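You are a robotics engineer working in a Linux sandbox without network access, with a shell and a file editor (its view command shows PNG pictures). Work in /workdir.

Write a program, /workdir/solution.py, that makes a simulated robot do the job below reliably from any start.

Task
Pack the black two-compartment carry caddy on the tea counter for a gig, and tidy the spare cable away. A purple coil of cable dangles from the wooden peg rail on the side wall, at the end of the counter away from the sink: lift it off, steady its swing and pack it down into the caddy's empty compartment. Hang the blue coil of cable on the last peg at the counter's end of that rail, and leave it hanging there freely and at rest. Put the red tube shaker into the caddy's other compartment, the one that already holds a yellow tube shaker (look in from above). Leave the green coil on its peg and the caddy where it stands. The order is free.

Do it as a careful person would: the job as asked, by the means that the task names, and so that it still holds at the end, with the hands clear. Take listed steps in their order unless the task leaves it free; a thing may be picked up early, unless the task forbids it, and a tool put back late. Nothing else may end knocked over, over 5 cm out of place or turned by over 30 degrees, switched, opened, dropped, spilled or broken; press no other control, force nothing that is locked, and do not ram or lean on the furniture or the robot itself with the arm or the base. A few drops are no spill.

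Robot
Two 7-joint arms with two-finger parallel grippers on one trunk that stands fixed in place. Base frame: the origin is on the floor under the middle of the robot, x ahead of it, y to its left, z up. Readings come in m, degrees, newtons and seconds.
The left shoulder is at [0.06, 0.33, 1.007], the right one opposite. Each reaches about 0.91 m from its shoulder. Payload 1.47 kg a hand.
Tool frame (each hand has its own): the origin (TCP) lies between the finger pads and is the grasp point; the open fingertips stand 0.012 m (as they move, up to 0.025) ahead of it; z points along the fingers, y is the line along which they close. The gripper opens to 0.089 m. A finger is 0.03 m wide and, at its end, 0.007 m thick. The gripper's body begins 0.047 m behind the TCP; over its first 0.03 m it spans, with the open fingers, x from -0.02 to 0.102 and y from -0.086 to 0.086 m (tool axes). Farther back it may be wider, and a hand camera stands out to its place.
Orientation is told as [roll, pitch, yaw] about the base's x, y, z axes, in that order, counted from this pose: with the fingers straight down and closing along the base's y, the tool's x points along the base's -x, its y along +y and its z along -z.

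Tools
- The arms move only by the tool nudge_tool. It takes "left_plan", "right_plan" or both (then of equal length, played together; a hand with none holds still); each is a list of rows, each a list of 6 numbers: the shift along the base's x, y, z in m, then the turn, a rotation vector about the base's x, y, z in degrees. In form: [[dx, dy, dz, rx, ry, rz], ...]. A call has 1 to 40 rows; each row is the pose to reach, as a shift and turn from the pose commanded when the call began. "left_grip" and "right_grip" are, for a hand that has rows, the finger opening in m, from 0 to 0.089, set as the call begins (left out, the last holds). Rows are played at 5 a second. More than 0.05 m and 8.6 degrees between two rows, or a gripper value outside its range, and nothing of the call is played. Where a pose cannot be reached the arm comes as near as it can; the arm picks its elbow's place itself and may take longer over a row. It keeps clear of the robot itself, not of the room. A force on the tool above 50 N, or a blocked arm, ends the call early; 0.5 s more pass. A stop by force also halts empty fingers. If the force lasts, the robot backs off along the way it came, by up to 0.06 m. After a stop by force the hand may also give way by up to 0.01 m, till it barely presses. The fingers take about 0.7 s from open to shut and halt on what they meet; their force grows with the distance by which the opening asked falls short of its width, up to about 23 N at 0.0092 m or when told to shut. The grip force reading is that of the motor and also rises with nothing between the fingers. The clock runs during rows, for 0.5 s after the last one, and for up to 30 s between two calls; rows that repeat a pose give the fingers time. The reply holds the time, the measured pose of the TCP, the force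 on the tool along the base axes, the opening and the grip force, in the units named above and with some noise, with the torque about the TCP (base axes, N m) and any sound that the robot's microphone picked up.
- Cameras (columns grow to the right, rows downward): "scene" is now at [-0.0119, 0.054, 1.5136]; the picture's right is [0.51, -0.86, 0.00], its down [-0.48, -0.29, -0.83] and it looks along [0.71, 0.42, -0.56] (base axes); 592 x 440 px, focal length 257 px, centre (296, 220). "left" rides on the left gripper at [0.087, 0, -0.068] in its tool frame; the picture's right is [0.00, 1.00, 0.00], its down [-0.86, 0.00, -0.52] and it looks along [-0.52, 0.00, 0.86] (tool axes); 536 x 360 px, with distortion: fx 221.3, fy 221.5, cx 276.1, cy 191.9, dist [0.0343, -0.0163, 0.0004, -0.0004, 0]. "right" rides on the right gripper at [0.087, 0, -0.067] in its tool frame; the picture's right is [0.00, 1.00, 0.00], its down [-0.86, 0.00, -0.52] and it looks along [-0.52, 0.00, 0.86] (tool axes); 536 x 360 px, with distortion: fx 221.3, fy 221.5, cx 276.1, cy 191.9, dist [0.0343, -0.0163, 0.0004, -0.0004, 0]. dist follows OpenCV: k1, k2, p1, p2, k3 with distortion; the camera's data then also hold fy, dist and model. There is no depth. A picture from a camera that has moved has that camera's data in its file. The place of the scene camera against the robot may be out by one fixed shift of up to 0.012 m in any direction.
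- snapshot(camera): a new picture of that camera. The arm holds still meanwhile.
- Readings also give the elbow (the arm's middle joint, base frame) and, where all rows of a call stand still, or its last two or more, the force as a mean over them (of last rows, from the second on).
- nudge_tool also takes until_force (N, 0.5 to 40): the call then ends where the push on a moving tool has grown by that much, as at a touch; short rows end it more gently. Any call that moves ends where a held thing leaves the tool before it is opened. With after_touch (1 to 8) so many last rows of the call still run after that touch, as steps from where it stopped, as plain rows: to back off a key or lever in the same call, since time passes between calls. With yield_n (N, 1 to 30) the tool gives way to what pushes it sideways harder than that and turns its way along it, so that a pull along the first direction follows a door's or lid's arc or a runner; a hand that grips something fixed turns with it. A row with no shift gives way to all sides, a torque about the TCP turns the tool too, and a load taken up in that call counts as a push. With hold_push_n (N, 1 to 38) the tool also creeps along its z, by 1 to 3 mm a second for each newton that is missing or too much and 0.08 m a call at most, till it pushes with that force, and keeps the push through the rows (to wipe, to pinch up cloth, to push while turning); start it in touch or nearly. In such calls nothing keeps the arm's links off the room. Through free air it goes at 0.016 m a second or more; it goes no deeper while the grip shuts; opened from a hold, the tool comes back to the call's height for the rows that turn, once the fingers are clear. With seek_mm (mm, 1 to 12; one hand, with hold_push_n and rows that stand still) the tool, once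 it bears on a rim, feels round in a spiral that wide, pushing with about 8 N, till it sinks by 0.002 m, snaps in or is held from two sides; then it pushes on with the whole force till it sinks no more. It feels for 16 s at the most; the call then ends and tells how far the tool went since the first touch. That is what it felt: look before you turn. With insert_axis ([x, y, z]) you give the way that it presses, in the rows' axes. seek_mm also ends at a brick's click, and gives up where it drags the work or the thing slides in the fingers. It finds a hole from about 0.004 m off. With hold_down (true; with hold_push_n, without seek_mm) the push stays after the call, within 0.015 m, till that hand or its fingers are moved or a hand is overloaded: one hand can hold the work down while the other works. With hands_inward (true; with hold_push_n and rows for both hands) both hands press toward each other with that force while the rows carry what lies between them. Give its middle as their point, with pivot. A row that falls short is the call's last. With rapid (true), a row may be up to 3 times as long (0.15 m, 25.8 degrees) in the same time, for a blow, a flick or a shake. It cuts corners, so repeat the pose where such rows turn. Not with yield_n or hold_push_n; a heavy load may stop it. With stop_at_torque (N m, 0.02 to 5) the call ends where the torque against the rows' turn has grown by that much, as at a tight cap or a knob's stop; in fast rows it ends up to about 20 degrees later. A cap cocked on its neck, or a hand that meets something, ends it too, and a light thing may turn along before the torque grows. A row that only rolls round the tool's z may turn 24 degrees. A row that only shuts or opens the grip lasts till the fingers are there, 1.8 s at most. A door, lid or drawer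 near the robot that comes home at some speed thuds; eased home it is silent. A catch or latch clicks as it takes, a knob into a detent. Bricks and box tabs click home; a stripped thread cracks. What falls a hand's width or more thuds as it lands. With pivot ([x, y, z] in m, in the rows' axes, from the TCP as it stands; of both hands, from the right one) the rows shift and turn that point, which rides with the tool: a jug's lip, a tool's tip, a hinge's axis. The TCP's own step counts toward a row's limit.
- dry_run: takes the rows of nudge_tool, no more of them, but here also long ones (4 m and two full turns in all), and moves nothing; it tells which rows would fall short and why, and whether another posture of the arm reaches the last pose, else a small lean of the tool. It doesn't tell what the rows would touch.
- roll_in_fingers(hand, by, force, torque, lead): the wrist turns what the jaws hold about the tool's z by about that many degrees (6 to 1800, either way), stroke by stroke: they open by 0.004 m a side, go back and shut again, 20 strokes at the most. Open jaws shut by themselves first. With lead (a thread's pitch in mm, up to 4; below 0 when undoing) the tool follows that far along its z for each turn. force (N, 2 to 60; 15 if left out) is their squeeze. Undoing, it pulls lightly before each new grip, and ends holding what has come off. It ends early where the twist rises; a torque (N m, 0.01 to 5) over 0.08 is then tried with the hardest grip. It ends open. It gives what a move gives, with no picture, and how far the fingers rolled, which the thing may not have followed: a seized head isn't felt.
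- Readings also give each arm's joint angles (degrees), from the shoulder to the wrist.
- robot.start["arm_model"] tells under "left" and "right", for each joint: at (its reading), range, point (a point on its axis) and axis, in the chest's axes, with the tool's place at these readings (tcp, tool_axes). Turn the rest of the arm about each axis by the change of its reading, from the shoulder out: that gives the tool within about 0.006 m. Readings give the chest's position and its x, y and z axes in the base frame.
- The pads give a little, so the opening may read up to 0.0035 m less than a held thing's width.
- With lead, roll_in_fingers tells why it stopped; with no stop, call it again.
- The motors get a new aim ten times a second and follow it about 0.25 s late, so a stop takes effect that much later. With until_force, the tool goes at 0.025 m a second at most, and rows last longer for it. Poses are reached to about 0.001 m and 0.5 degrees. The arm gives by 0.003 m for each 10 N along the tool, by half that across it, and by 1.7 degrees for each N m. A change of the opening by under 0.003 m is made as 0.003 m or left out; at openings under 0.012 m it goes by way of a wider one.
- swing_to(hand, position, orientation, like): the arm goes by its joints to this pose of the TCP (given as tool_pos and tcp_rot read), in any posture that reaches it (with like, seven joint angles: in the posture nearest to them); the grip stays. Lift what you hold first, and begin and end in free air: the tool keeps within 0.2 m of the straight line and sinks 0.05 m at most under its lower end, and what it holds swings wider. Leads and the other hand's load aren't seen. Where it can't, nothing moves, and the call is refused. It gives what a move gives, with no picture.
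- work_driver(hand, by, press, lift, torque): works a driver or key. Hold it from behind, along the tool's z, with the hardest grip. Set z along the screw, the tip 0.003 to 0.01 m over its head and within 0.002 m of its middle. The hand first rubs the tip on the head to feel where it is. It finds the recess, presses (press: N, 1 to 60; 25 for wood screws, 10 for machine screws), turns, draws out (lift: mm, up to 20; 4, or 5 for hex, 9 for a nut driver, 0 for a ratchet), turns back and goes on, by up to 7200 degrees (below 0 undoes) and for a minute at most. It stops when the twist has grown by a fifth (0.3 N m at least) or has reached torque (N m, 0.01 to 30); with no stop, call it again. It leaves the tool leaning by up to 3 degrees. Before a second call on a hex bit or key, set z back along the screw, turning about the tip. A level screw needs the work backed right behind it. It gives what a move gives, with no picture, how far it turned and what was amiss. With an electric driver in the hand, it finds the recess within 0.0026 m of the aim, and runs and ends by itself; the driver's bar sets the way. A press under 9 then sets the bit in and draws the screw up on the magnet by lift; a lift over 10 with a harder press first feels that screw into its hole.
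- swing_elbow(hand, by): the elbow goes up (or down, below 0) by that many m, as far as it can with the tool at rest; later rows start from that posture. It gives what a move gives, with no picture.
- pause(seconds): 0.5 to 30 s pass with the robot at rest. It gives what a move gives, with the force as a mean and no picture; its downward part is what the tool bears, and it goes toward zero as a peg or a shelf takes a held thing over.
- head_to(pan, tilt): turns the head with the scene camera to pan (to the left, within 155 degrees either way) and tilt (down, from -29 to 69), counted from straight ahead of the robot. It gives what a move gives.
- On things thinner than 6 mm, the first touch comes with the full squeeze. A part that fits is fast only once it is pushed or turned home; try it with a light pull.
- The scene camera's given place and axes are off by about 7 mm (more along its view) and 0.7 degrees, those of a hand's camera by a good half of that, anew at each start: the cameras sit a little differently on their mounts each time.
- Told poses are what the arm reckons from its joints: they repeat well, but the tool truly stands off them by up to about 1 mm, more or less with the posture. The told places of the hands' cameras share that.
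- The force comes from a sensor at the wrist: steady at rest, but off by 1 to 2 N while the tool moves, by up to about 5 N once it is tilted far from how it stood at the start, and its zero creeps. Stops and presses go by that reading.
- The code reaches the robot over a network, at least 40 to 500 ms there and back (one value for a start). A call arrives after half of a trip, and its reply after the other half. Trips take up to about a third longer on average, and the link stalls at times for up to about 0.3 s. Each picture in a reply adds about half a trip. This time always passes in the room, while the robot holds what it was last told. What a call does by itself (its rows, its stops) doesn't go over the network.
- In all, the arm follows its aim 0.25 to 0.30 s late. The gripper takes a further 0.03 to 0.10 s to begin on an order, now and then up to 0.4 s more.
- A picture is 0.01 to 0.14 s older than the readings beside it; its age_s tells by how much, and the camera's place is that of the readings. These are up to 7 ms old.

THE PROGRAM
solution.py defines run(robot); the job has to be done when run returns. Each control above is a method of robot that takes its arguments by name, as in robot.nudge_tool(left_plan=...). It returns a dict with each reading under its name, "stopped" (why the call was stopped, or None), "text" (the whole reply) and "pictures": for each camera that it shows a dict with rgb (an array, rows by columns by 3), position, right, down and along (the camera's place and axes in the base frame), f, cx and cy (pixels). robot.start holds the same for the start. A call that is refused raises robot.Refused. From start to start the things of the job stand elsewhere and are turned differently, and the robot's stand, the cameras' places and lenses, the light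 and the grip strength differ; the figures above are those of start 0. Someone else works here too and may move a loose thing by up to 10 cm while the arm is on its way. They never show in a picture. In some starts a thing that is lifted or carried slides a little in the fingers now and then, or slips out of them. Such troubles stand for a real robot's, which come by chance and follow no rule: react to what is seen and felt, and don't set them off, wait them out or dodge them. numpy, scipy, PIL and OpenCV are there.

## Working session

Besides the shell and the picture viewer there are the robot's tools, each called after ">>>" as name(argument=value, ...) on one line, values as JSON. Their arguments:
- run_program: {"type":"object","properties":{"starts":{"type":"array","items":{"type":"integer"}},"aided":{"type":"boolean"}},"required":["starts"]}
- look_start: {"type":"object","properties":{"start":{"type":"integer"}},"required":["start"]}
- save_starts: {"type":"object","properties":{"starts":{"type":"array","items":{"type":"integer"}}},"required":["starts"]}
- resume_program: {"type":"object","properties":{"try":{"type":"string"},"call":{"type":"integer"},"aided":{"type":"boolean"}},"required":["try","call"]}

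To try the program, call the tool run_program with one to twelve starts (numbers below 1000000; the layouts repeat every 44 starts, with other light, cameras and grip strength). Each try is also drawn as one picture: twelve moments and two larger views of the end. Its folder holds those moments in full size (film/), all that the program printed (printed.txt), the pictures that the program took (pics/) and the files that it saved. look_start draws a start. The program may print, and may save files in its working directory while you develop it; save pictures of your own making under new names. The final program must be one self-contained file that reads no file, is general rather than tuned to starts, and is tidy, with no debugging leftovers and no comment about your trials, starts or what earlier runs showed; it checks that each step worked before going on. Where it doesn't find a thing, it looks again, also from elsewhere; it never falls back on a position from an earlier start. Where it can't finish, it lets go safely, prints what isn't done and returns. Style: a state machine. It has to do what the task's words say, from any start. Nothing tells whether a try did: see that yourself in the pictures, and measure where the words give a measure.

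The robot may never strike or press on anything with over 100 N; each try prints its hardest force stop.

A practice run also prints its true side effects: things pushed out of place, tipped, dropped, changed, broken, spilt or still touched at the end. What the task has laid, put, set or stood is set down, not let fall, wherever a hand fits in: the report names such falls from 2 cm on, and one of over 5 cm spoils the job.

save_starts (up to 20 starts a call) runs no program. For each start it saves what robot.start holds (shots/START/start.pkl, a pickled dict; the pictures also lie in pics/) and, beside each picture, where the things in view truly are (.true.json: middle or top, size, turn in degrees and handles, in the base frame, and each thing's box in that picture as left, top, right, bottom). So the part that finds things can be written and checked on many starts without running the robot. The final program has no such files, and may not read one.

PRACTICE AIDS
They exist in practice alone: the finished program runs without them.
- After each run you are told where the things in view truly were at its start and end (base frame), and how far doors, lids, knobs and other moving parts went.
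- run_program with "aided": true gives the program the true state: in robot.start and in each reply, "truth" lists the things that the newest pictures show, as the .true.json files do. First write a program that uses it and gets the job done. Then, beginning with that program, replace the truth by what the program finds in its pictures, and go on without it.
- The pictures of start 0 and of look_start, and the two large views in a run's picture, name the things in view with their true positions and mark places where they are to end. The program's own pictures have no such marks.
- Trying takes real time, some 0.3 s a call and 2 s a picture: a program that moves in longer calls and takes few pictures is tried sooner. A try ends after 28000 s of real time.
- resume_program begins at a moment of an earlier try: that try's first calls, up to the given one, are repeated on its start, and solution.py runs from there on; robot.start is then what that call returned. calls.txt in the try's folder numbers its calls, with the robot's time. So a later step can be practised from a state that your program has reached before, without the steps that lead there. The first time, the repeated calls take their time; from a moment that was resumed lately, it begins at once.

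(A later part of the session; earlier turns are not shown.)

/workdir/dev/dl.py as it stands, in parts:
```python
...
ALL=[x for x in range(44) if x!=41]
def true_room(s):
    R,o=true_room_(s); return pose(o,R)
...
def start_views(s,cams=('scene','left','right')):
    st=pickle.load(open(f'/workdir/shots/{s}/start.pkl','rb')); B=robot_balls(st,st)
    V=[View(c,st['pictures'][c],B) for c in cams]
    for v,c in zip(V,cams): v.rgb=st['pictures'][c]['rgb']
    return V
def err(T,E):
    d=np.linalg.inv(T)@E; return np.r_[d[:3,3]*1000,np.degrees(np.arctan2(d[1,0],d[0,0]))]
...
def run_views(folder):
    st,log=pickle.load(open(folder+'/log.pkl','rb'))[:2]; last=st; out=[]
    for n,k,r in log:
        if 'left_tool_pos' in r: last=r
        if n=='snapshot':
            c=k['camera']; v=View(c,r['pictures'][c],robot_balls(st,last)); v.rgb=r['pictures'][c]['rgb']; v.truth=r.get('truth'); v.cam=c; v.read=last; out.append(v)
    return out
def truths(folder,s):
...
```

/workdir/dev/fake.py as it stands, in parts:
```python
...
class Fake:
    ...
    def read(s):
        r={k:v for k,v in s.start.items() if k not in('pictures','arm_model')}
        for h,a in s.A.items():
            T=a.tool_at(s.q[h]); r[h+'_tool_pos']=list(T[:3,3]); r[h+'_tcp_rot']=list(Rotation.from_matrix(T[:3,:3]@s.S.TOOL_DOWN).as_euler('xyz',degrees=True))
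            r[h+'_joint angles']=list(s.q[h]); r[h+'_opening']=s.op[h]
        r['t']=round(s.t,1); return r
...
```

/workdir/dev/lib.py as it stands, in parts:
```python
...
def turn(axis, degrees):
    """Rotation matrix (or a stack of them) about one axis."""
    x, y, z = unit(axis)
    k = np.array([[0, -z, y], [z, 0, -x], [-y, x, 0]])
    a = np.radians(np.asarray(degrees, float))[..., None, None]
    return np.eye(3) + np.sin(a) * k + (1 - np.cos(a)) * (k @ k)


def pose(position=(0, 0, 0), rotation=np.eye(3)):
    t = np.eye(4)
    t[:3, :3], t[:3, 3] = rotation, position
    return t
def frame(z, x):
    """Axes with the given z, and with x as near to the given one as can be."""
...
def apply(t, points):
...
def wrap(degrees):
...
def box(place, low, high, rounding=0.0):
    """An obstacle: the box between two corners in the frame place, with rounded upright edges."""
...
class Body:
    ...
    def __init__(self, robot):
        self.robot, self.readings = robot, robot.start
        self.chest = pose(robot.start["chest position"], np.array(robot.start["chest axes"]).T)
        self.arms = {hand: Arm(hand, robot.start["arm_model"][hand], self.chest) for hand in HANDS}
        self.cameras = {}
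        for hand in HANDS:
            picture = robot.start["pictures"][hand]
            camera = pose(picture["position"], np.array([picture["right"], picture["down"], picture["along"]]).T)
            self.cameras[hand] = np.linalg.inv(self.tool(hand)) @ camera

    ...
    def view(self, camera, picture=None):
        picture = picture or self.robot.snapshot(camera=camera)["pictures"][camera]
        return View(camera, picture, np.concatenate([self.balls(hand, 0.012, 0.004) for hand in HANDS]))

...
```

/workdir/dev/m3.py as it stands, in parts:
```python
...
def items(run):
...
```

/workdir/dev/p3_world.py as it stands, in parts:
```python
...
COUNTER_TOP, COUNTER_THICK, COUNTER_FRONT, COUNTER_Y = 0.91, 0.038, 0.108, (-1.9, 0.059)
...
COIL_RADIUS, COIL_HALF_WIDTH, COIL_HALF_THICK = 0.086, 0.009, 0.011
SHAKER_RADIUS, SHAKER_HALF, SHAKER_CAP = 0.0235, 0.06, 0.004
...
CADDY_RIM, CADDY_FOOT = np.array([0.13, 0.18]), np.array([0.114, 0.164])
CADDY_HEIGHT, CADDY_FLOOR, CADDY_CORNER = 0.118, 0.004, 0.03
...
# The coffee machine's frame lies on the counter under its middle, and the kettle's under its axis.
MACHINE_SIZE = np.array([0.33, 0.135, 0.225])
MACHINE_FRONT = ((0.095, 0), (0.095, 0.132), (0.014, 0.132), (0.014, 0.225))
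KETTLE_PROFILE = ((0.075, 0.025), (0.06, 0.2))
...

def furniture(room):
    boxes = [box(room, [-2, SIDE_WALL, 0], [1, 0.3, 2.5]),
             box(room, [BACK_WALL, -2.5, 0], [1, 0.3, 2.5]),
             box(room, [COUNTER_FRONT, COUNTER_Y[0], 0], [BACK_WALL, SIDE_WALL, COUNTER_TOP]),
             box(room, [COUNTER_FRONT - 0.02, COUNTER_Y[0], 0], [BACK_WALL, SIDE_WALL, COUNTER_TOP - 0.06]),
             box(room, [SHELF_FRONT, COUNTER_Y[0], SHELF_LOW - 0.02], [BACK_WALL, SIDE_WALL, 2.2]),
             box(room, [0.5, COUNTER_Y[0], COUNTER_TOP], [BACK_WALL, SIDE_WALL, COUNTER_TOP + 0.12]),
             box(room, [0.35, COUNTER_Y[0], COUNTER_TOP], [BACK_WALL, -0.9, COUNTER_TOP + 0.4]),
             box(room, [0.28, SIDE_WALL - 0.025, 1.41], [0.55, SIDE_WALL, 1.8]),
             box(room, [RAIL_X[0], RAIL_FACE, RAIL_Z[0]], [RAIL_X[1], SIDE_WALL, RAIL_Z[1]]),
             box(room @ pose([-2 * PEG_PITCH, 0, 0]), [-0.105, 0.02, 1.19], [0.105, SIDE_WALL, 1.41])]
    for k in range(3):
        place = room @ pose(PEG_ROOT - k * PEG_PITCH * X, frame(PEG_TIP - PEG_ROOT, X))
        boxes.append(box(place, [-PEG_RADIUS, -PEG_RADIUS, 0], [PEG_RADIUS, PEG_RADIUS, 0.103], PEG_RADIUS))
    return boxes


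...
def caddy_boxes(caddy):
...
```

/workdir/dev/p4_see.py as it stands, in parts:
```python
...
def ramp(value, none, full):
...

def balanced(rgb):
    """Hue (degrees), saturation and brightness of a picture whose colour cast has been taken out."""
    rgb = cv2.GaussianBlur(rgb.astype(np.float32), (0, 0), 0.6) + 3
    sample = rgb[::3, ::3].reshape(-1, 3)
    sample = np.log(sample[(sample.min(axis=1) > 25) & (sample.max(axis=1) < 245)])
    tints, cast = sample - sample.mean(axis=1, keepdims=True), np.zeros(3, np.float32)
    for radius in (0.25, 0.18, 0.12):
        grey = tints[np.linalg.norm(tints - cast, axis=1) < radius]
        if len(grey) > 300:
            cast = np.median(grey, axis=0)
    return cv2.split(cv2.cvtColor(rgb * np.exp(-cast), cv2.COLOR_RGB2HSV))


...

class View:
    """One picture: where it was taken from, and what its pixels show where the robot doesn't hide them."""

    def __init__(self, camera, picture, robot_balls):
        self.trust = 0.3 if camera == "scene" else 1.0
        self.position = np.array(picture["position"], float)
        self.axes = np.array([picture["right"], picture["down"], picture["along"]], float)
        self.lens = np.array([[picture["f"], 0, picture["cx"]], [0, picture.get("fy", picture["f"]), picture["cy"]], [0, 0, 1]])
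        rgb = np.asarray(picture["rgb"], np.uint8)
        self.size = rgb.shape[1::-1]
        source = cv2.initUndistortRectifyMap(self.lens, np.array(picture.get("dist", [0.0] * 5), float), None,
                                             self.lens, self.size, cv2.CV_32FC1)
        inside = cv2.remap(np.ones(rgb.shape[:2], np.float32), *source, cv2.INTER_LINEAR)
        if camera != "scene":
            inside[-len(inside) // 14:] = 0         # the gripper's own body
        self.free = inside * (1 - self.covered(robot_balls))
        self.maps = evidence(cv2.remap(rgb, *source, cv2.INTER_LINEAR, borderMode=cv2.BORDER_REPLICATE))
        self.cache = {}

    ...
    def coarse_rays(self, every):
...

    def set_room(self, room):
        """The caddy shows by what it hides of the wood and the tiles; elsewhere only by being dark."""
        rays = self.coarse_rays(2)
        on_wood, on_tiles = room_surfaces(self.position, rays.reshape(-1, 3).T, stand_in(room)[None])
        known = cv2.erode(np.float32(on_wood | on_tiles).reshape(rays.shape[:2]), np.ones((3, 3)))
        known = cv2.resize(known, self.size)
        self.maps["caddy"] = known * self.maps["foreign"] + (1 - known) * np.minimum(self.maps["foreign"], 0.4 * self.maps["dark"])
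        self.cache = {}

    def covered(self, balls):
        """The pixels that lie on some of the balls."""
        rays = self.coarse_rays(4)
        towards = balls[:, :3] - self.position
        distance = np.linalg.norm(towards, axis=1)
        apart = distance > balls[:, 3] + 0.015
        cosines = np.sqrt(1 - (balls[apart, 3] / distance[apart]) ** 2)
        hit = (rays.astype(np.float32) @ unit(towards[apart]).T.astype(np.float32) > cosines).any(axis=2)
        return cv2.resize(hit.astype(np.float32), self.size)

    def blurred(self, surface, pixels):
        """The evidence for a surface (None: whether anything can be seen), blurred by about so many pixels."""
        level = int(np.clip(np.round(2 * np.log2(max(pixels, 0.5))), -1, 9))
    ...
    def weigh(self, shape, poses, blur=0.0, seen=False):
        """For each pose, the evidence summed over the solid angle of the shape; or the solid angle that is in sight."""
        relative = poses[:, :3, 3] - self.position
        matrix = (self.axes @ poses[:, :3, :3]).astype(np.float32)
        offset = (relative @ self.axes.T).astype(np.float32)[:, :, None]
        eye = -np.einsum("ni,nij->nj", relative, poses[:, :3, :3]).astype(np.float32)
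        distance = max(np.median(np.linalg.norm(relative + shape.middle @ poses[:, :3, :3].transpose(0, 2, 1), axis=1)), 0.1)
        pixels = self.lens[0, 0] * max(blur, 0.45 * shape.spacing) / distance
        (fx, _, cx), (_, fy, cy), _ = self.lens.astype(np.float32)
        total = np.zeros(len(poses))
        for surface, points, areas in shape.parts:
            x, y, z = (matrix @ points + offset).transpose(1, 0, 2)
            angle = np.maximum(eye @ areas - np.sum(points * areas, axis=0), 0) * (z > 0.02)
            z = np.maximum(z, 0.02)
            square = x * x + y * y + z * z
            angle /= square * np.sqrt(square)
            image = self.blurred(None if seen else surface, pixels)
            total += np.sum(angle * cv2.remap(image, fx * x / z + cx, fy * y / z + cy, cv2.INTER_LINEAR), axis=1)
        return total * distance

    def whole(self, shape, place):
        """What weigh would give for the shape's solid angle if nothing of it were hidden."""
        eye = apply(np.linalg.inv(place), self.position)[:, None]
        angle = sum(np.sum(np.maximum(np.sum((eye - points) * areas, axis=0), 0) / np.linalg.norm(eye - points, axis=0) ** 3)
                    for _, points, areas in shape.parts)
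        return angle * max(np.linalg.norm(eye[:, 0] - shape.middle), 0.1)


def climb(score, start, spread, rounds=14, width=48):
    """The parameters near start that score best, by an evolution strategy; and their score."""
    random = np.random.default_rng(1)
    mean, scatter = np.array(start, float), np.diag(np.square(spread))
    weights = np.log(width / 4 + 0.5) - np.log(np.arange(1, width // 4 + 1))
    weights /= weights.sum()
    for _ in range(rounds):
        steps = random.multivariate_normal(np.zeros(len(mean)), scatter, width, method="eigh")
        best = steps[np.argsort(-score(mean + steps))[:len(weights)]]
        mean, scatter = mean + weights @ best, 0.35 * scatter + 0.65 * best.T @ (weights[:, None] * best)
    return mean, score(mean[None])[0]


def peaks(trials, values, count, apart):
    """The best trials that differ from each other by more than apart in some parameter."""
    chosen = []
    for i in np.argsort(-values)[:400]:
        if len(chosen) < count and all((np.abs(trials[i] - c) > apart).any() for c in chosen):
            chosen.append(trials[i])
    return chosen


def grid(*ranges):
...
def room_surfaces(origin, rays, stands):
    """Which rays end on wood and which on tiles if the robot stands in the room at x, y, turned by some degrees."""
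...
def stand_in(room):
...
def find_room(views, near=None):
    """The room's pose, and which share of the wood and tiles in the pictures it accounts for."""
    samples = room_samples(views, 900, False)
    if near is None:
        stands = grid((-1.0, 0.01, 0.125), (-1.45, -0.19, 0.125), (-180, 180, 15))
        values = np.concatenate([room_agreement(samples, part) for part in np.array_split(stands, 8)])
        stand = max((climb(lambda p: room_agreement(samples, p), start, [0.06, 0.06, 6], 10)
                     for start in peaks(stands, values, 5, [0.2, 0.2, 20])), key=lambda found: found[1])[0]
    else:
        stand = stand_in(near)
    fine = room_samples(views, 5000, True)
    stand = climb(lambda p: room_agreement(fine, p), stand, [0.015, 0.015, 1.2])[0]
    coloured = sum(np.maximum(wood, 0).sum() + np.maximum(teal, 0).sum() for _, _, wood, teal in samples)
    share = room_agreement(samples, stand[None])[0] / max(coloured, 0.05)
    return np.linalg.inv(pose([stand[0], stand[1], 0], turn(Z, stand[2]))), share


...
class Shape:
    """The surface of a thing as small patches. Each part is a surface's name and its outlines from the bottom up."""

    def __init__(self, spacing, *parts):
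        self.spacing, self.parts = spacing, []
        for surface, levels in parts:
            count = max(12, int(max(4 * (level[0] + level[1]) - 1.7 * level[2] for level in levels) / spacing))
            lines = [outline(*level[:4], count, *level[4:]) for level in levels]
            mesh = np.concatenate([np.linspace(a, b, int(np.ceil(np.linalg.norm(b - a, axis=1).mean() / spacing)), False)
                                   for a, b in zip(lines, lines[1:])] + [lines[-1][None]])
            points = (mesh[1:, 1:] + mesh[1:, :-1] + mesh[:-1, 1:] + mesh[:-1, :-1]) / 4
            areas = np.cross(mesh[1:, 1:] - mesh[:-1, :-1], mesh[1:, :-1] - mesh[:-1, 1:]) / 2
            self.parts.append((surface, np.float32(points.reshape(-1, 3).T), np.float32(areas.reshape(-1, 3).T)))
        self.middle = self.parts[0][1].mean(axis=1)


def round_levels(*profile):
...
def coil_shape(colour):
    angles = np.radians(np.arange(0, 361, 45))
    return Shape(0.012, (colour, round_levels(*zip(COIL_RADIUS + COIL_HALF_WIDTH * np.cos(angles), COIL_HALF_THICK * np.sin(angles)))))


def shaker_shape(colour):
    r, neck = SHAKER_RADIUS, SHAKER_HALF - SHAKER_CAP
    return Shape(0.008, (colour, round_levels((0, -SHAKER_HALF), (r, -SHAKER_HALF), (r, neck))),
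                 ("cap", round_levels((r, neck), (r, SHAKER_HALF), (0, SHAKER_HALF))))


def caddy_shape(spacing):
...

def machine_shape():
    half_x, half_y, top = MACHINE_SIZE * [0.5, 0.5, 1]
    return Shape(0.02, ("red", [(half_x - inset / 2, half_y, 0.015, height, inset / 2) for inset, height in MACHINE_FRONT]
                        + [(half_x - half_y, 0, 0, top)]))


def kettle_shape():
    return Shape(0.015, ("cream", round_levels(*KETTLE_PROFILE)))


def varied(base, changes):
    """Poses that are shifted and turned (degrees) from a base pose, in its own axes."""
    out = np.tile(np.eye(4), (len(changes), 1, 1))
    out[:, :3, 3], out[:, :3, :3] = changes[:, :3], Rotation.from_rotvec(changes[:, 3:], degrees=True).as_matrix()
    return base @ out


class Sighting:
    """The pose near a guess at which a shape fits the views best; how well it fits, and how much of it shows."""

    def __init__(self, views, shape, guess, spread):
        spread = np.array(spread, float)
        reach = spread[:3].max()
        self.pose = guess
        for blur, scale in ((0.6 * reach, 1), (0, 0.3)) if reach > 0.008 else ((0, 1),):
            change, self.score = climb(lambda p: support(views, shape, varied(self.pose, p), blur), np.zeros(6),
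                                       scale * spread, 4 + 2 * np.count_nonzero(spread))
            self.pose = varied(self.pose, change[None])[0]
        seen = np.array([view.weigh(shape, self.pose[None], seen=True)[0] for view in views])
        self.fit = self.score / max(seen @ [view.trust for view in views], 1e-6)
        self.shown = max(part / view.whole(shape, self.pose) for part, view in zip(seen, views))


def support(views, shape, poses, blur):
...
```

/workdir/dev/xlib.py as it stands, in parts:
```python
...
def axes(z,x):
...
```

View /tmp/m.png

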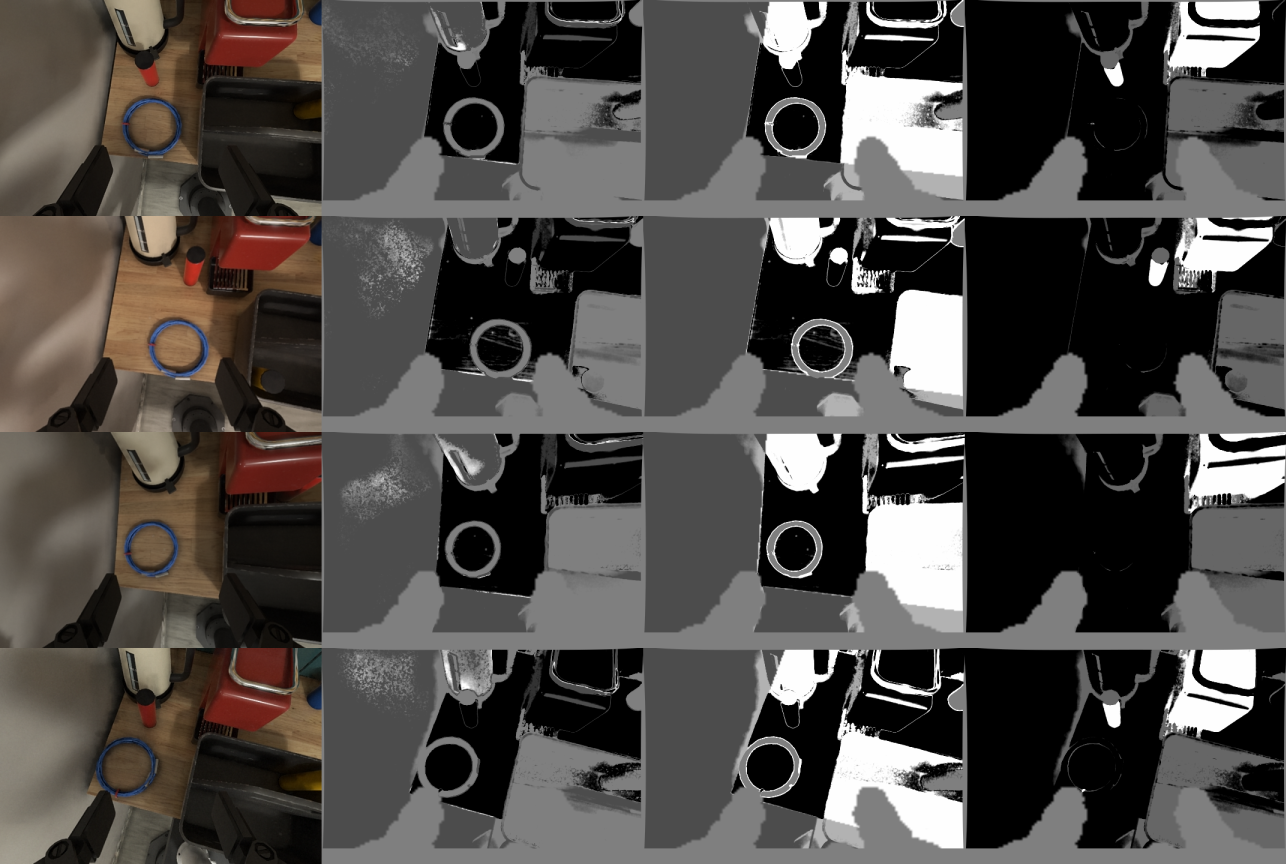

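```bash
cd /workdir/dev; cat > c7.py <<'E'
from dl import *
import glob
def cast(rgb,q=50):
    rgb = cv2.GaussianBlur(rgb.astype(np.float32), (0, 0), 0.6) + 3
    sample = rgb[::3, ::3].reshape(-1, 3)
    sample = np.log(sample[(sample.min(axis=1) > 25) & (sample.max(axis=1) < 245)])
    tints, cast = sample - sample.mean(axis=1, keepdims=True), np.zeros(3, np.float32)
    for radius in (0.25, 0.18, 0.12):
        grey = tints[np.linalg.norm(tints - cast, axis=1) < radius]
        if len(grey) > 300: cast = np.median(grey, axis=0)
    return '%d/%d'%(100*(cast[0]-cast[2]),100*cast[1])
for f,c in (('009_start0','left'),('009_start0','scene'),('009_start1','right'),('010_start5','left'),('010_start12','left'),('010_start31','right'),('010_start7','right')):
    print(f,c,[cast(cv2.imread(p)[...,::-1]) for p in sorted(glob.glob(f'../runs/{f}/pics/*_{c}.png'))])
print([cast(cv2.imread(f'../shots/{s}/pics/000_left.png')[...,::-1]) for s in ALL])
E
python3 c7.py
```

```text
009_start0 left ['17/1', '15/1', '15/1', '15/1', '16/1', '16/1', '16/1', '15/2', '15/2', '14/1', '15/1', '14/1']
009_start0 scene ['13/2', '14/2', '15/2', '14/2', '14/2', '14/2', '14/2', '15/2', '15/2', '14/2', '14/2', '14/2']
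009_start1 right ['8/1', '9/0', '9/1', '9/0', '10/0', '9/0', '9/0', '8/1', '8/1', '8/0', '9/0', '9/0']
010_start5 left ['23/0', '24/0', '30/0']
010_start12 left ['14/1', '15/1', '18/1']
010_start31 right ['13/1', '14/2', '15/1']
010_start7 right ['11/0', '12/0', '13/0']
['17/1', '9/0', '23/0', '27/0', '13/0', '23/0', '26/1', '9/1', '15/1', '13/0', '7/0', '9/1', '14/1', '2/1', '11/3', '17/1', '32/1', '11/1', '22/1', '18/2', '21/2', '15/1', '11/1', '19/1', '21/2', '25/2', '29/2', '30/1', '6/2', '17/2', '28/2', '11/3', '9/0', '22/1', '16/1', '19/2', '10/1', '15/2', '19/1', '23/0', '4/2', '11/0', '9/1']
```

```bash
cd /workdir/dev; python3 - <<'E'
s=open('p4_see.py').read()
a=s.index('def balanced'); b=s.index('class View')
s=s[:a]+'''def smoothed(rgb):
    return cv2.GaussianBlur(np.asarray(rgb, np.float32), (0, 0), 0.6) + 3


def white_balance(rgb):
    """The gains for red, green and blue that make the greyish parts of a picture grey."""
    sample = smoothed(rgb)[::3, ::3].reshape(-1, 3)
    sample = np.log(sample[(sample.min(axis=1) > 25) & (sample.max(axis=1) < 245)])
    tints, cast = sample - sample.mean(axis=1, keepdims=True), np.zeros(3, np.float32)
    for radius in (0.28, 0.18, 0.12):
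        grey = tints[np.linalg.norm(tints - cast, axis=1) < radius]
        if len(grey) > 300:
            cast = np.median(grey, axis=0)
    return np.exp(-cast)


def evidence(rgb, gains):
    """For each surface, how much each pixel speaks for it (up to 1) or against it (down to -1)."""
    hue, saturation, value = cv2.split(cv2.cvtColor(smoothed(rgb) * gains, cv2.COLOR_RGB2HSV))

    def tint(middle, width, least):
        return (ramp(np.abs(wrap(hue - middle)), width + 4, width - 2) * ramp(saturation, least - 0.05, least + 0.05)
                * ramp(saturation * value, 3, 8))

    def strands(mask):
        return cv2.morphologyEx(mask, cv2.MORPH_CLOSE, cv2.getStructuringElement(cv2.MORPH_ELLIPSE, (5, 5)))

    yellow = tint(47, 7, 0.55)
    wood, teal, red = tint(31, 12, 0.21) * (1 - yellow), tint(187, 15, 0.17), tint(2, 11, 0.48)
    purple, blue = strands(tint(272, 20, 0.22)), strands(tint(223, 17, 0.22))
    plain = np.clip(1 - wood - teal - red - yellow - purple - blue, 0, 1)
    light = value / np.clip(np.percentile(value, 90), 110, 190)
    bright, behind = plain * ramp(light, 0.45, 0.65), wood + teal + red
    maps = {"wood": wood - 0.35 * bright - teal, "teal": teal - 0.35 * bright - wood, "cap": -behind - 0.5 * bright,
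            "plain": plain - behind, "bright": bright - behind, "dark": plain * (2 * ramp(light, 0.42, 0.26) - 1)}
    for name, mask in (("red", red), ("yellow", yellow), ("purple", purple), ("blue", blue)):
        maps[name] = 2 * mask - 1 + 0.75 * (plain - bright)
    maps["machine"] = maps["red"]
    return maps


'''+s[b:]
s=s.replace("def __init__(self, camera, picture, robot_balls):","def __init__(self, camera, picture, gains, robot_balls):")
s=s.replace("borderMode=cv2.BORDER_REPLICATE))","borderMode=cv2.BORDER_REPLICATE), gains)")
a=s.index('    def set_room'); b=s.index('    def covered')
s=s[:a]+'''    def set_room(self, room):
        """The caddy and the kettle show by what they hide of the wood and the tiles; the caddy also by being dark."""
        rays = self.coarse_rays(2)
        on_wood, on_tiles = room_surfaces(self.position, rays.reshape(-1, 3).T, stand_in(room)[None])
        known = cv2.resize(cv2.erode(np.float32(on_wood | on_tiles).reshape(rays.shape[:2]), np.ones((3, 3))), self.size)
        self.maps["caddy"] = known * self.maps["plain"] + (1 - known) * np.minimum(self.maps["plain"], 0.4 * self.maps["dark"])
        self.maps["kettle"] = known * self.maps["bright"]
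        self.cache = {}

    def set_machine(self, machine):
        """Red in front of the coffee machine tells nothing about the shaker."""
        rays = self.coarse_rays(2) @ machine[:3, :3]
        eye = apply(np.linalg.inv(machine), self.position)
        hit = np.zeros(rays.shape[:2], bool)
        for low, high in machine_blocks():
            ends = (np.array([low - 0.012, high + 0.012])[:, None, None] - eye) / np.where(np.abs(rays) < 1e-6, 1e-6, rays)
            hit |= np.maximum(ends.min(axis=0).max(axis=2), 0) < ends.max(axis=0).min(axis=2)
        self.maps["red"] = np.minimum(self.maps["machine"], 1 - cv2.resize(np.float32(hit), self.size))
        self.cache = {}

'''+s[b:]
s=s.replace("for surface, points, areas in shape.parts:\n            x, y, z","for surface, points, areas in shape.parts[:1] if seen else shape.parts:\n            x, y, z")
s=s.replace('''        angle = sum(np.sum(np.maximum(np.sum((eye - points) * areas, axis=0), 0) / np.linalg.norm(eye - points, axis=0) ** 3)
                    for _, points, areas in shape.parts)
        return angle * max''','''        _, points, areas = shape.parts[0]
        angle = np.sum(np.maximum(np.sum((eye - points) * areas, axis=0), 0) / np.linalg.norm(eye - points, axis=0) ** 3)
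        return max(angle, 1e-9) * max''')
a=s.index('def machine_shape'); b=s.index('def varied')
s=s[:a]+'''def machine_shape():
    (tray, body, head) = machine_blocks()
    return Shape(0.02, ("machine", [(*(high - low)[:2] / 2, 0.015, height, (low + high)[0] / 2)
                                    for low, high in (body, head) for height in (low[2], high[2])]
                        + [(0.1, 0, 0, head[1][2])]))


def kettle_shape():
    return Shape(0.015, ("kettle", round_levels(*KETTLE_PROFILE)))


'''+s[b:]
a=s.index('class Sighting')
s=s[:a]+'''def support(views, shape, poses, blur=0.0):
    return sum(view.trust * view.weigh(shape, poses, blur) for view in views)


class Sighting:
    """A shape at a pose: its score in some views, how well it fits them (-1 to 1), and which share of it shows."""

    def __init__(self, views, shape, place):
        self.pose, self.score = place, support(views, shape, place[None])[0]
        seen = np.array([view.weigh(shape, place[None], seen=True)[0] for view in views])
        self.fit = self.score / max(seen @ [view.trust for view in views], 1e-6)
        self.shown = max(part / view.whole(shape, place) for part, view in zip(seen, views))


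def refine(views, shape, guess, spread):
    """The best sighting near a guess; spread tells how far it may be off along and about its own axes."""
    spread = np.array(spread, float)
    reach = spread[:3].max()
    for blur, scale in ((0.6 * reach, 1), (0, 0.3)) if reach > 0.008 else ((0, 1),):
        change = climb(lambda p: support(views, shape, varied(guess, p), blur), np.zeros(6), scale * spread,
                       4 + 2 * np.count_nonzero(spread))[0]
        guess = varied(guess, change[None])[0]
    return Sighting(views, shape, guess)


def search(views, shape, guesses, spread, count=2):
    """The best sighting of a shape near any of many guesses."""
    reach = max(spread[:3])
    values = np.concatenate([support(views, shape, part, 0.6 * reach) for part in np.array_split(guesses, len(guesses) // 400 + 1)])
    marks = np.column_stack([guesses[:, :3, 3], 0.1 * np.abs(guesses[:, :3, 0]), 0.1 * np.abs(guesses[:, :3, 2])])
    return max((refine(views, shape, guesses[i], spread) for i in peaks(marks, values, count, 3 * reach)),
               key=lambda sighting: sighting.score)
'''
s=s.replace('''    """The best trials that differ from each other by more than apart in some parameter."""''','''    """Which are the best trials that differ from each other by more than apart in some parameter."""''')
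s=s.replace("(np.abs(trials[i] - c) > apart).any() for c in chosen):\n            chosen.append(trials[i])","(np.abs(trials[i] - trials[k]) > apart).any() for k in chosen):\n            chosen.append(i)")
s=s.replace("for start in peaks(stands, values, 5, [0.2, 0.2, 20]))","for start in stands[peaks(stands, values, 5, [0.2, 0.2, 20])])")
open('p4_see.py','w').write(s)

s=open('p3_world.py').read()
a=s.index("MACHINE_SIZE ="); b=s.index("def furniture")
s=s[:a]+'''KETTLE_PROFILE = ((0.072, 0.025), (0.062, 0.195))


def machine_blocks():
    """Opposite corners of the coffee machine's drip tray, body and head."""
    return np.array([[[-0.165, -0.058, 0], [-0.07, 0.058, 0.04]], [[-0.07, -0.068, 0], [0.165, 0.068, 0.132]],
                     [[-0.151, -0.068, 0.132], [0.165, 0.068, 0.225]]])


def machine_boxes(machine):
    return [box(machine, [-0.16, -0.068, 0], [0.165, 0.068, 0.225], 0.01), box(machine, [-0.14, -0.075, 0.2], [0, 0.075, 0.245])]


def kettle_boxes(kettle):
    return [box(kettle, [-0.08, -0.08, 0], [0.08, 0.08, 0.235], 0.08), box(kettle, [-0.018, -0.14, 0.03], [0.018, 0.1, 0.21]),
            box(kettle, [-0.11, -0.065, 0], [-0.06, -0.03, 0.048])]


'''+s[b:]
open('p3_world.py','w').write(s)
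s=open('p5_body.py').read()
s=s.replace("return View(camera, picture, np","return View(camera, picture, self.gains[camera], np")
s=s.replace("        self.cameras = {}\n","""        self.gains = {camera: white_balance(picture["rgb"]) for camera, picture in robot.start["pictures"].items()}
        self.cameras = {}
""")
open('p5_body.py','w').write(s)
s=open('dl.py').read()
s=s.replace("View(c,st['pictures'][c],B)","View(c,st['pictures'][c],white_balance(st['pictures'][c]['rgb']),B)").replace("View(c,r['pictures'][c],robot_balls","View(c,r['pictures'][c],white_balance(st['pictures'][c]['rgb']),robot_balls")
open('dl.py','w').write(s)
E
cat > p6_scene.py <<'E'


# ---------------------------------------------------- what is known of the room

COILS = ("purple", "blue")
LEVEL = (0.012, 0.012, 0, 0, 0, 0)


class Scene:
    """Where the room and the things in it were last seen; None stands for not found."""

    def __init__(self, room):
        self.room = room
        self.caddy = self.machine = self.kettle = self.yellow = None
        self.things = {"purple": None, "blue": None, "red": None}
        self.shapes = {name: coil_shape(name) for name in COILS}
        self.shapes.update(red=shaker_shape("red"), yellow=shaker_shape("yellow"), machine=machine_shape(),
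                           kettle=kettle_shape(), caddy=caddy_shape(0.012), rough_caddy=caddy_shape(0.03))

    def prepare(self, views):
        for view in views:
            view.set_room(self.room)
            if self.machine is not None:
                view.set_machine(self.machine)
        return views

    def on_counter(self, step, x=(0.13, 0.66), y=(-0.8, 0.05), turns=(0,), own=np.eye(4)):
        """Poses all over a part of the counter's top."""
        return np.array([self.room @ pose([*spot, COUNTER_TOP], turn(Z, degrees)) @ own
                         for spot in grid((*x, step), (*y, step)) for degrees in turns])

    def find_fixtures(self, views):
        """Finds the coffee machine, the kettle, the caddy and the yellow shaker in it."""
        self.prepare(views)
        for name in ("machine", "kettle"):
            found = search(views, self.shapes[name], self.on_counter(0.025, x=(0.4, 0.66)), LEVEL)
            if found.fit > 0.1 and found.shown > 0.2:
                setattr(self, name, found.pose)
        self.find_caddy(self.prepare(views))

    def find_caddy(self, views):
        guesses = self.on_counter(0.04, x=(0.16, 0.6), y=(-0.85, -0.05), turns=range(0, 180, 15))
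        found = search(views, self.shapes["rough_caddy"], guesses, (0.02, 0.02, 0, 0, 0, 6), 3)
        found = refine(views, self.shapes["caddy"], found.pose, (0.005, 0.005, 0, 0, 0, 1.5))
        self.caddy = self.yellow = None
        if found.fit < 0.4 or found.shown < 0.5:
            return
        self.caddy = found.pose
        guesses = np.array([self.caddy @ pose([x, y, CADDY_FLOOR + SHAKER_HALF])
                            for x, y in grid((-0.09, 0.091, 0.015), (-0.135, 0.136, 0.015)) if abs(x) > 0.025])
        found = search(views, self.shapes["yellow"], guesses, (0.008, 0.008, 0, 0, 0, 0))
        across = apply(np.linalg.inv(self.caddy), found.pose[:3, 3])[0]
        if found.fit > 0.1 and 0.02 < abs(across) < CADDY_RIM[0]:
            self.yellow = found.pose
            self.caddy = self.caddy @ pose(rotation=turn(Z, 0 if across > 0 else 180))

    def rests(self, name):
        """The ways in which a thing can rest: for each, guesses at its pose and how far they may be off."""
        if name == "red":
            lying = pose(SHAKER_RADIUS * Z, frame(X, Z))
            return [(self.on_counter(0.02, own=pose(SHAKER_HALF * Z)), LEVEL),
                    (self.on_counter(0.03, turns=range(0, 360, 30), own=lying), (0, 0.015, 0.015, 12, 0, 0))]
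        hung = np.array([self.room @ pose([0, y, HUNG_HEIGHT], frame(Y, Z)) for y in (0.04, 0.015, -0.01, -0.035)])
        rests = [(self.on_counter(0.02, own=pose(COIL_HALF_THICK * Z, frame(-Z, X))), LEVEL), (hung, (0.005, 0.008, 0.01, 1, 1, 0))]
        if self.caddy is not None:
            packed = [self.caddy @ pose(rotation=turn(Z, degrees)) @ leaning(foot, top, along) for degrees in (0, 180)
                      for foot, top in ((0.085, 0.02), (0.06, 0.02), (0.025, 0.15)) for along in (-0.06, -0.03, 0, 0.03, 0.06)]
            rests.append((np.array(packed), (0.004, 0.012, 0.012, 4, 4, 0)))
        return rests

    def locate(self, name, views):
        """The best sighting of a loose thing, or None."""
        shape = self.shapes[name]
        found = [search(views, shape, guesses, spread) for guesses, spread in self.rests(name)]
        best = max(found, key=lambda sighting: sighting.score)
        return best if best.fit > 0.1 and best.shown > 0.25 else None
E
cat >> p3_world.py <<'E'


HUNG_HEIGHT = 1.3


def leaning(foot, top, along):
    """A coil that stands in the caddy's empty compartment, its foot and its top so far from the divider."""
    up = np.array([foot - top, 0, np.sqrt((2 * COIL_RADIUS) ** 2 - (foot - top) ** 2)])
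    return pose(np.array([-foot, along, CADDY_FLOOR + COIL_HALF_THICK]) + up / 2, frame(np.cross(Y, up), up))
E
cat p1_kin.py p2_plan.py p3_world.py p4_see.py p5_body.py p6_scene.py > lib.py
cat > c8.py <<'E'
from dl import *
for s in (0,5,7,9,12,17,28,31):
    f=f'../runs/010_start{s}'; V=run_views(f); T=truths(f,s); t0=time.time()
    room,q=find_room(start_views(s)+V); S=Scene(room); S.find_fixtures(V); t1=time.time()
    print(s,'room',err(true_room(s),room).round(0)[[0,1,3]],*[(n,None if getattr(S,n) is None else (err(T[n],getattr(S,n)).round(0)[[0,1,3][:3 if n=='caddy' else 2]].tolist(),round(Sighting(V,S.shapes[n],getattr(S,n)).fit,2).item())) for n in('caddy','machine','kettle','yellow')])
    for n in S.things:
        g=S.locate(n,V); print('    ',n,g and ((1000*(g.pose[:3,3]-T[n][:3,3])@room[:3,:3]).round(0),round(g.fit,2).item(),round(g.shown,2).item()),end='')
    print(' t',round(t1-t0,1),round(time.time()-t1,1))
E
python3 c8.py
```

```text
0 room [-1.  6. -0.] ('caddy', ([4.0, 1.0, -1.0], 0.81)) ('machine', ([1.0, 2.0], 0.54)) ('kettle', ([-9.0, -2.0], 0.54)) ('yellow', ([2.0, -3.0], 0.3))
     purple None     blue (array([2., 4., 0.]), 0.4, 1.0)     red (array([5., 6., 0.]), 0.73, 1.0) t 5.6 5.0
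5 room [-4. -2.  0.] ('caddy', ([-0.0, 2.0, -1.0], 0.75)) ('machine', ([-6.0, 8.0], 0.63)) ('kettle', ([-10.0, 2.0], 0.77)) ('yellow', None)
     purple (array([34., 32., -3.]), 0.43, 0.47)     blue (array([ 2., -1.,  0.]), 0.37, 1.0)     red (array([ 1., -1.,  0.]), 0.48, 1.0) t 5.6 4.7
7 room [ -6. -10.   0.] ('caddy', ([-5.0, -7.0, -3.0], 0.74)) ('machine', ([-7.0, -3.0], 0.63)) ('kettle', ([-7.0, -2.0], 0.77)) ('yellow', None)
     purple (array([ 4., 12., 16.]), 0.4, 1.0)     blue (array([-5., -6.,  0.]), 0.38, 1.0)     red (array([-2., -3.,  0.]), 0.7, 1.0) t 5.2 4.6
9 room [-3.  4.  0.] ('caddy', ([5.0, 6.0, -0.0], 0.81)) ('machine', ([4.0, 6.0], 0.6)) ('kettle', ([5.0, 15.0], 0.73)) ('yellow', ([2.0, -10.0], 0.23))
     purple (array([-16.,  13.,  10.]), 0.53, 1.0)     blue (array([1., 9., 0.]), 0.39, 1.0)     red (array([10., 15.,  0.]), 0.77, 1.0) t 5.5 3.8
12 room [ 1. -0.  0.] ('caddy', ([2.0, -1.0, -0.0], 0.79)) ('machine', ([1.0, -6.0], 0.56)) ('kettle', ([-11.0, -2.0], 0.79)) ('yellow', ([2.0, -6.0], 0.32))
     purple (array([174., 184., -43.]), 0.32, 0.3)     blue (array([ 1., -3.,  0.]), 0.31, 1.0)     red None t 5.4 4.3
17 room [-4.  1.  0.] ('caddy', ([2.0, 8.0, -1.0], 0.67)) ('machine', ([9.0, -2.0], 0.52)) ('kettle', ([-10.0, -2.0], 0.62)) ('yellow', ([4.0, -6.0], 0.13))
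     purple (array([ 8., 16.,  0.]), 0.48, 1.0)     blue (array([5., 1., 0.]), 0.51, 1.0)     red (array([ 6., -1.,  0.]), 0.41, 1.0) t 4.8 4.5
28 room [-3. -5.  1.] ('caddy', ([5.0, -3.0, -1.0], 0.77)) ('machine', ([-5.0, 3.0], 0.63)) ('kettle', ([2.0, 5.0], 0.85)) ('yellow', ([-3.0, -10.0], 0.56))
     purple (array([ 12.,  12., -13.]), 0.46, 1.0)     blue (array([0., 1., 0.]), 0.46, 1.0)     red (array([ 42.,  -7., -36.]), 0.26, 1.0) t 5.3 4.2
31 room [ 4. 13. -0.] ('caddy', ([-3.0, 3.0, -1.0], 0.74)) ('machine', ([-4.0, -1.0], 0.5)) ('kettle', ([-7.0, -2.0], 0.43)) ('yellow', ([-1.0, 2.0], 0.57))
     purple (array([ 2.,  2., 26.]), 0.5, 1.0)     blue (array([1., 1., 0.]), 0.36, 1.0)     red (array([2., 2., 0.]), 0.75, 1.0) t 5.5 3.8
```

```bash
cd /workdir/dev; python3 - <<'E'
s=open('p4_see.py').read()
a=s.index('    def set_room'); b=s.index('    def covered')
s=s[:a]+'''    def distances(self, rays, boxes):
        """How far each ray goes before it meets one of the boxes."""
        nearest = np.full(rays.shape[:2], 9, np.float32)
        for place, half, _ in boxes:
            eye, enter, leave = apply(np.linalg.inv(place), self.position), 0, 9
            for k in range(3):
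                along = np.float32(rays @ place[:3, k]) + np.float32(1e-7)
                a, b = np.float32(-half[k] - eye[k]) / along, np.float32(half[k] - eye[k]) / along
                enter, leave = np.maximum(enter, np.minimum(a, b)), np.minimum(leave, np.maximum(a, b))
            nearest = np.where(enter < leave, np.minimum(nearest, enter), nearest)
        return cv2.resize(nearest, self.size, interpolation=cv2.INTER_NEAREST)

    def set_scene(self, room, machine, caddy):
        """Works out what the room, the coffee machine and the caddy (boxes) put behind things and in front of them.

        The caddy, the kettle and a shaker's cap show by what they hide; red before the coffee machine tells nothing.
        """
        rays, maps = self.coarse_rays(2), self.maps
        on_wood, on_tiles = room_surfaces(self.position, rays.reshape(-1, 3).T, stand_in(room)[None])
        known = cv2.resize(cv2.erode(np.float32(on_wood | on_tiles).reshape(rays.shape[:2]), np.ones((3, 3))), self.size)
        maps["caddy"] = known * maps["plain"] + (1 - known) * np.minimum(maps["plain"], 0.4 * maps["dark"])
        maps["kettle"] = known * maps["bright"]
        to_caddy, to_machine = self.distances(rays, caddy), self.distances(rays, machine)
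        maps["cap"] = np.minimum(np.minimum(maps["plain"], maps["dark"] + 0.5), known * (to_caddy > 5))
        swollen = [(place, half + 0.012, rounding) for place, half, rounding in machine]
        maps["red"] = np.minimum(maps["machine"], np.float32(self.distances(rays, swollen) > 5))
        self.sight, self.cache = np.minimum(to_caddy, to_machine), {}

'''+s[b:]
s=s.replace(''' "cap": -behind - 0.5 * bright,
            "plain": plain - behind, "bright"''',''' "plain": plain - behind,
            "bright"''')
s=s.replace("        self.cache = {}\n\n    def rays","        self.sight, self.cache = None, {}\n\n    def rays")
s=s.replace('''            square = x * x + y * y + z * z
            angle /= square * np.sqrt(square)
            image = self.blurred(None if seen else surface, pixels)
            total += np.sum(angle * cv2.remap(image, fx * x / z + cx, fy * y / z + cy, cv2.INTER_LINEAR), axis=1)
''','''            u, v, far = fx * x / z + cx, fy * y / z + cy, np.sqrt(x * x + y * y + z * z)
            if shape.loose:
                angle *= far < cv2.remap(self.sight, u, v, cv2.INTER_NEAREST) + 0.015
            image = self.blurred(None if seen else surface, pixels)
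            total += np.sum(angle / (far * far * far) * cv2.remap(image, u, v, cv2.INTER_LINEAR), axis=1)
''')
s=s.replace('''    def __init__(self, spacing, *parts):
        self.spacing, self.parts = spacing, []''','''    def __init__(self, spacing, *parts, loose=False):
        self.spacing, self.loose, self.parts = spacing, loose, []''')
s=s.replace('''    return Shape(0.012, (colour, round_levels(*zip(COIL_RADIUS + COIL_HALF_WIDTH * np.cos(angles), COIL_HALF_THICK * np.sin(angles)))))''','''    profile = zip(COIL_RADIUS + COIL_HALF_WIDTH * np.cos(angles), COIL_HALF_THICK * np.sin(angles))
    return Shape(0.012, (colour, round_levels(*profile)), loose=True)''')
s=s.replace("(0, SHAKER_HALF))))","(0, SHAKER_HALF))), loose=True)")
s=s.replace('''    for blur, scale in ((0.6 * reach, 1), (0, 0.3)) if reach > 0.008 else ((0, 1),):
        change = climb(lambda p: support(views, shape, varied(guess, p), blur), np.zeros(6), scale * spread,
                       4 + 2 * np.count_nonzero(spread))[0]
        guess = varied(guess, change[None])[0]
    return Sighting(views, shape, guess)''','''    tether = 0.002 * max(view.trust * view.weigh(shape, guess[None], seen=True)[0] for view in views) + 1e-6
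    change = np.zeros(6)
    for blur, scale in ((0.6 * reach, 1), (0, 0.3)) if reach > 0.008 else ((0, 1),):
        change = climb(lambda p: support(views, shape, varied(guess, p), blur) - tether * np.sum((p / (spread + 1e-6)) ** 4, axis=1),
                       change, scale * spread, 4 + 2 * np.count_nonzero(spread))[0]
    return Sighting(views, shape, varied(guess, change[None])[0])''')
s=s.replace("(tray, body, head) = machine_blocks()","body, head = MACHINE_BLOCKS")
s=s.replace('''        steps = random.multivariate_normal(np.zeros(len(mean)), scatter, width, method="eigh")
''','''        steps = random.multivariate_normal(np.zeros(len(mean)), scatter, width, method="eigh") * (np.array(spread) > 0)
''')
open('p4_see.py','w').write(s)
s=open('p3_world.py').read()
a=s.index("\n\ndef machine_blocks"); b=s.index("def machine_boxes")
s=s[:a]+'''MACHINE_BLOCKS = np.array([[[-0.07, -0.068, 0], [0.165, 0.068, 0.132]], [[-0.151, -0.068, 0.132], [0.165, 0.068, 0.225]]])


'''+s[b:]
open('p3_world.py','w').write(s)
s=open('p6_scene.py').read()
s=s.replace('''        for view in views:
            view.set_room(self.room)
            if self.machine is not None:
                view.set_machine(self.machine)
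        return views''','''        machine = [] if self.machine is None else [box(self.machine, *corners) for corners in MACHINE_BLOCKS]
        for view in views:
            view.set_scene(self.room, machine, [] if self.caddy is None else caddy_boxes(self.caddy))
        return views''')
s=s.replace("        self.find_caddy(self.prepare(views))","        self.find_caddy(views)").replace("        self.caddy = found.pose\n","        self.caddy = found.pose\n        self.prepare(views)\n")
open('p6_scene.py','w').write(s)
E
cat p1_kin.py p2_plan.py p3_world.py p4_see.py p5_body.py p6_scene.py > lib.py; python3 c8.py | sed 's/array//g'
```

```text
0 room [-1.  6. -0.] ('caddy', ([4.0, 1.0, 179.0], 0.81)) ('machine', ([0.0, 2.0], 0.54)) ('kettle', ([-9.0, -2.0], 0.54)) ('yellow', ([-139.0, 177.0], 2.29))
     purple None     blue (([2., 3., 0.]), 0.45, 1.0)     red (([5., 6., 0.]), 1.16, 1.0) t 5.2 4.7
5 room [-4. -2.  0.] ('caddy', ([-1.0, 2.0, -1.0], 0.75)) ('machine', ([-6.0, 7.0], 0.63)) ('kettle', ([-2.0, 0.0], 0.82)) ('yellow', ([29.0, -16.0], 1.47))
     purple (([ 4., -4.,  5.]), 0.38, 0.43)     blue (([ 2., -1.,  0.]), 0.37, 1.0)     red (([-0., -1.,  0.]), 0.94, 1.0) t 5.3 5.2
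7 room [ -6. -10.   0.] ('caddy', ([-5.0, -7.0, 177.0], 0.74)) ('machine', ([-7.0, -3.0], 0.62)) ('kettle', ([-7.0, -2.0], 0.77)) ('yellow', ([5.0, 247.0], 5.38))
     purple (([ 2.,  9., 14.]), 0.39, 1.0)     blue (([-5., -6.,  0.]), 0.39, 1.0)     red (([-3., -4.,  0.]), 0.89, 1.0) t 5.9 4.6
9 room [-3.  4.  0.] ('caddy', ([3.0, 4.0, 175.0], 0.8)) ('machine', ([5.0, 6.0], 0.6)) ('kettle', ([5.0, 16.0], 0.73)) ('yellow', ([66.0, 269.0], 1.06))
     purple (([-14.,  17.,   9.]), 0.54, 1.0)     blue (([1., 9., 0.]), 0.4, 1.0)     red (([ 9., 14.,  0.]), 1.01, 1.0) t 5.3 4.8
12 room [ 1. -0.  0.] ('caddy', ([2.0, -0.0, 179.0], 0.79)) ('machine', ([1.0, -6.0], 0.56)) ('kettle', ([-11.0, -2.0], 0.79)) ('yellow', ([-125.0, 237.0], 1.77))
     purple None     blue (([ 1., -3.,  0.]), 0.31, 1.0)     red (([-238.,   88.,    0.]), 1.86, 1.0) t 5.4 4.6
17 room [-4.  1.  0.] ('caddy', ([2.0, 8.0, 179.0], 0.67)) ('machine', ([9.0, -2.0], 0.52)) ('kettle', ([-10.0, -2.0], 0.62)) ('yellow', ([37.0, 169.0], 1.94))
     purple (([ 4., 11.,  2.]), 0.47, 1.0)     blue (([5., 1., 0.]), 0.51, 1.0)     red (([ 6., -1.,  0.]), 1.85, 1.0) t 5.6 5.2
28 room [-3. -5.  1.] ('caddy', ([4.0, -3.0, 176.0], 0.77)) ('machine', ([-5.0, 3.0], 0.63)) ('kettle', ([2.0, 4.0], 0.85)) ('yellow', ([80.0, 266.0], 1.25))
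     purple (([ 1., -3., -6.]), 0.43, 1.0)     blue (([0., 1., 0.]), 0.46, 1.0)     red (([10., -3.,  0.]), 1.02, 1.0) t 5.8 5.0
31 room [ 4. 13. -0.] ('caddy', ([-3.0, 3.0, 179.0], 0.74)) ('machine', ([-4.0, -0.0], 0.5)) ('kettle', ([-7.0, -2.0], 0.43)) ('yellow', ([126.0, 129.0], 3.51))
     purple (([11., 22., 16.]), 0.47, 1.0)     blue (([1., 1., 0.]), 0.36, 1.0)     red (([2., 1., 0.]), 1.07, 1.0) t 5.2 4.3
```

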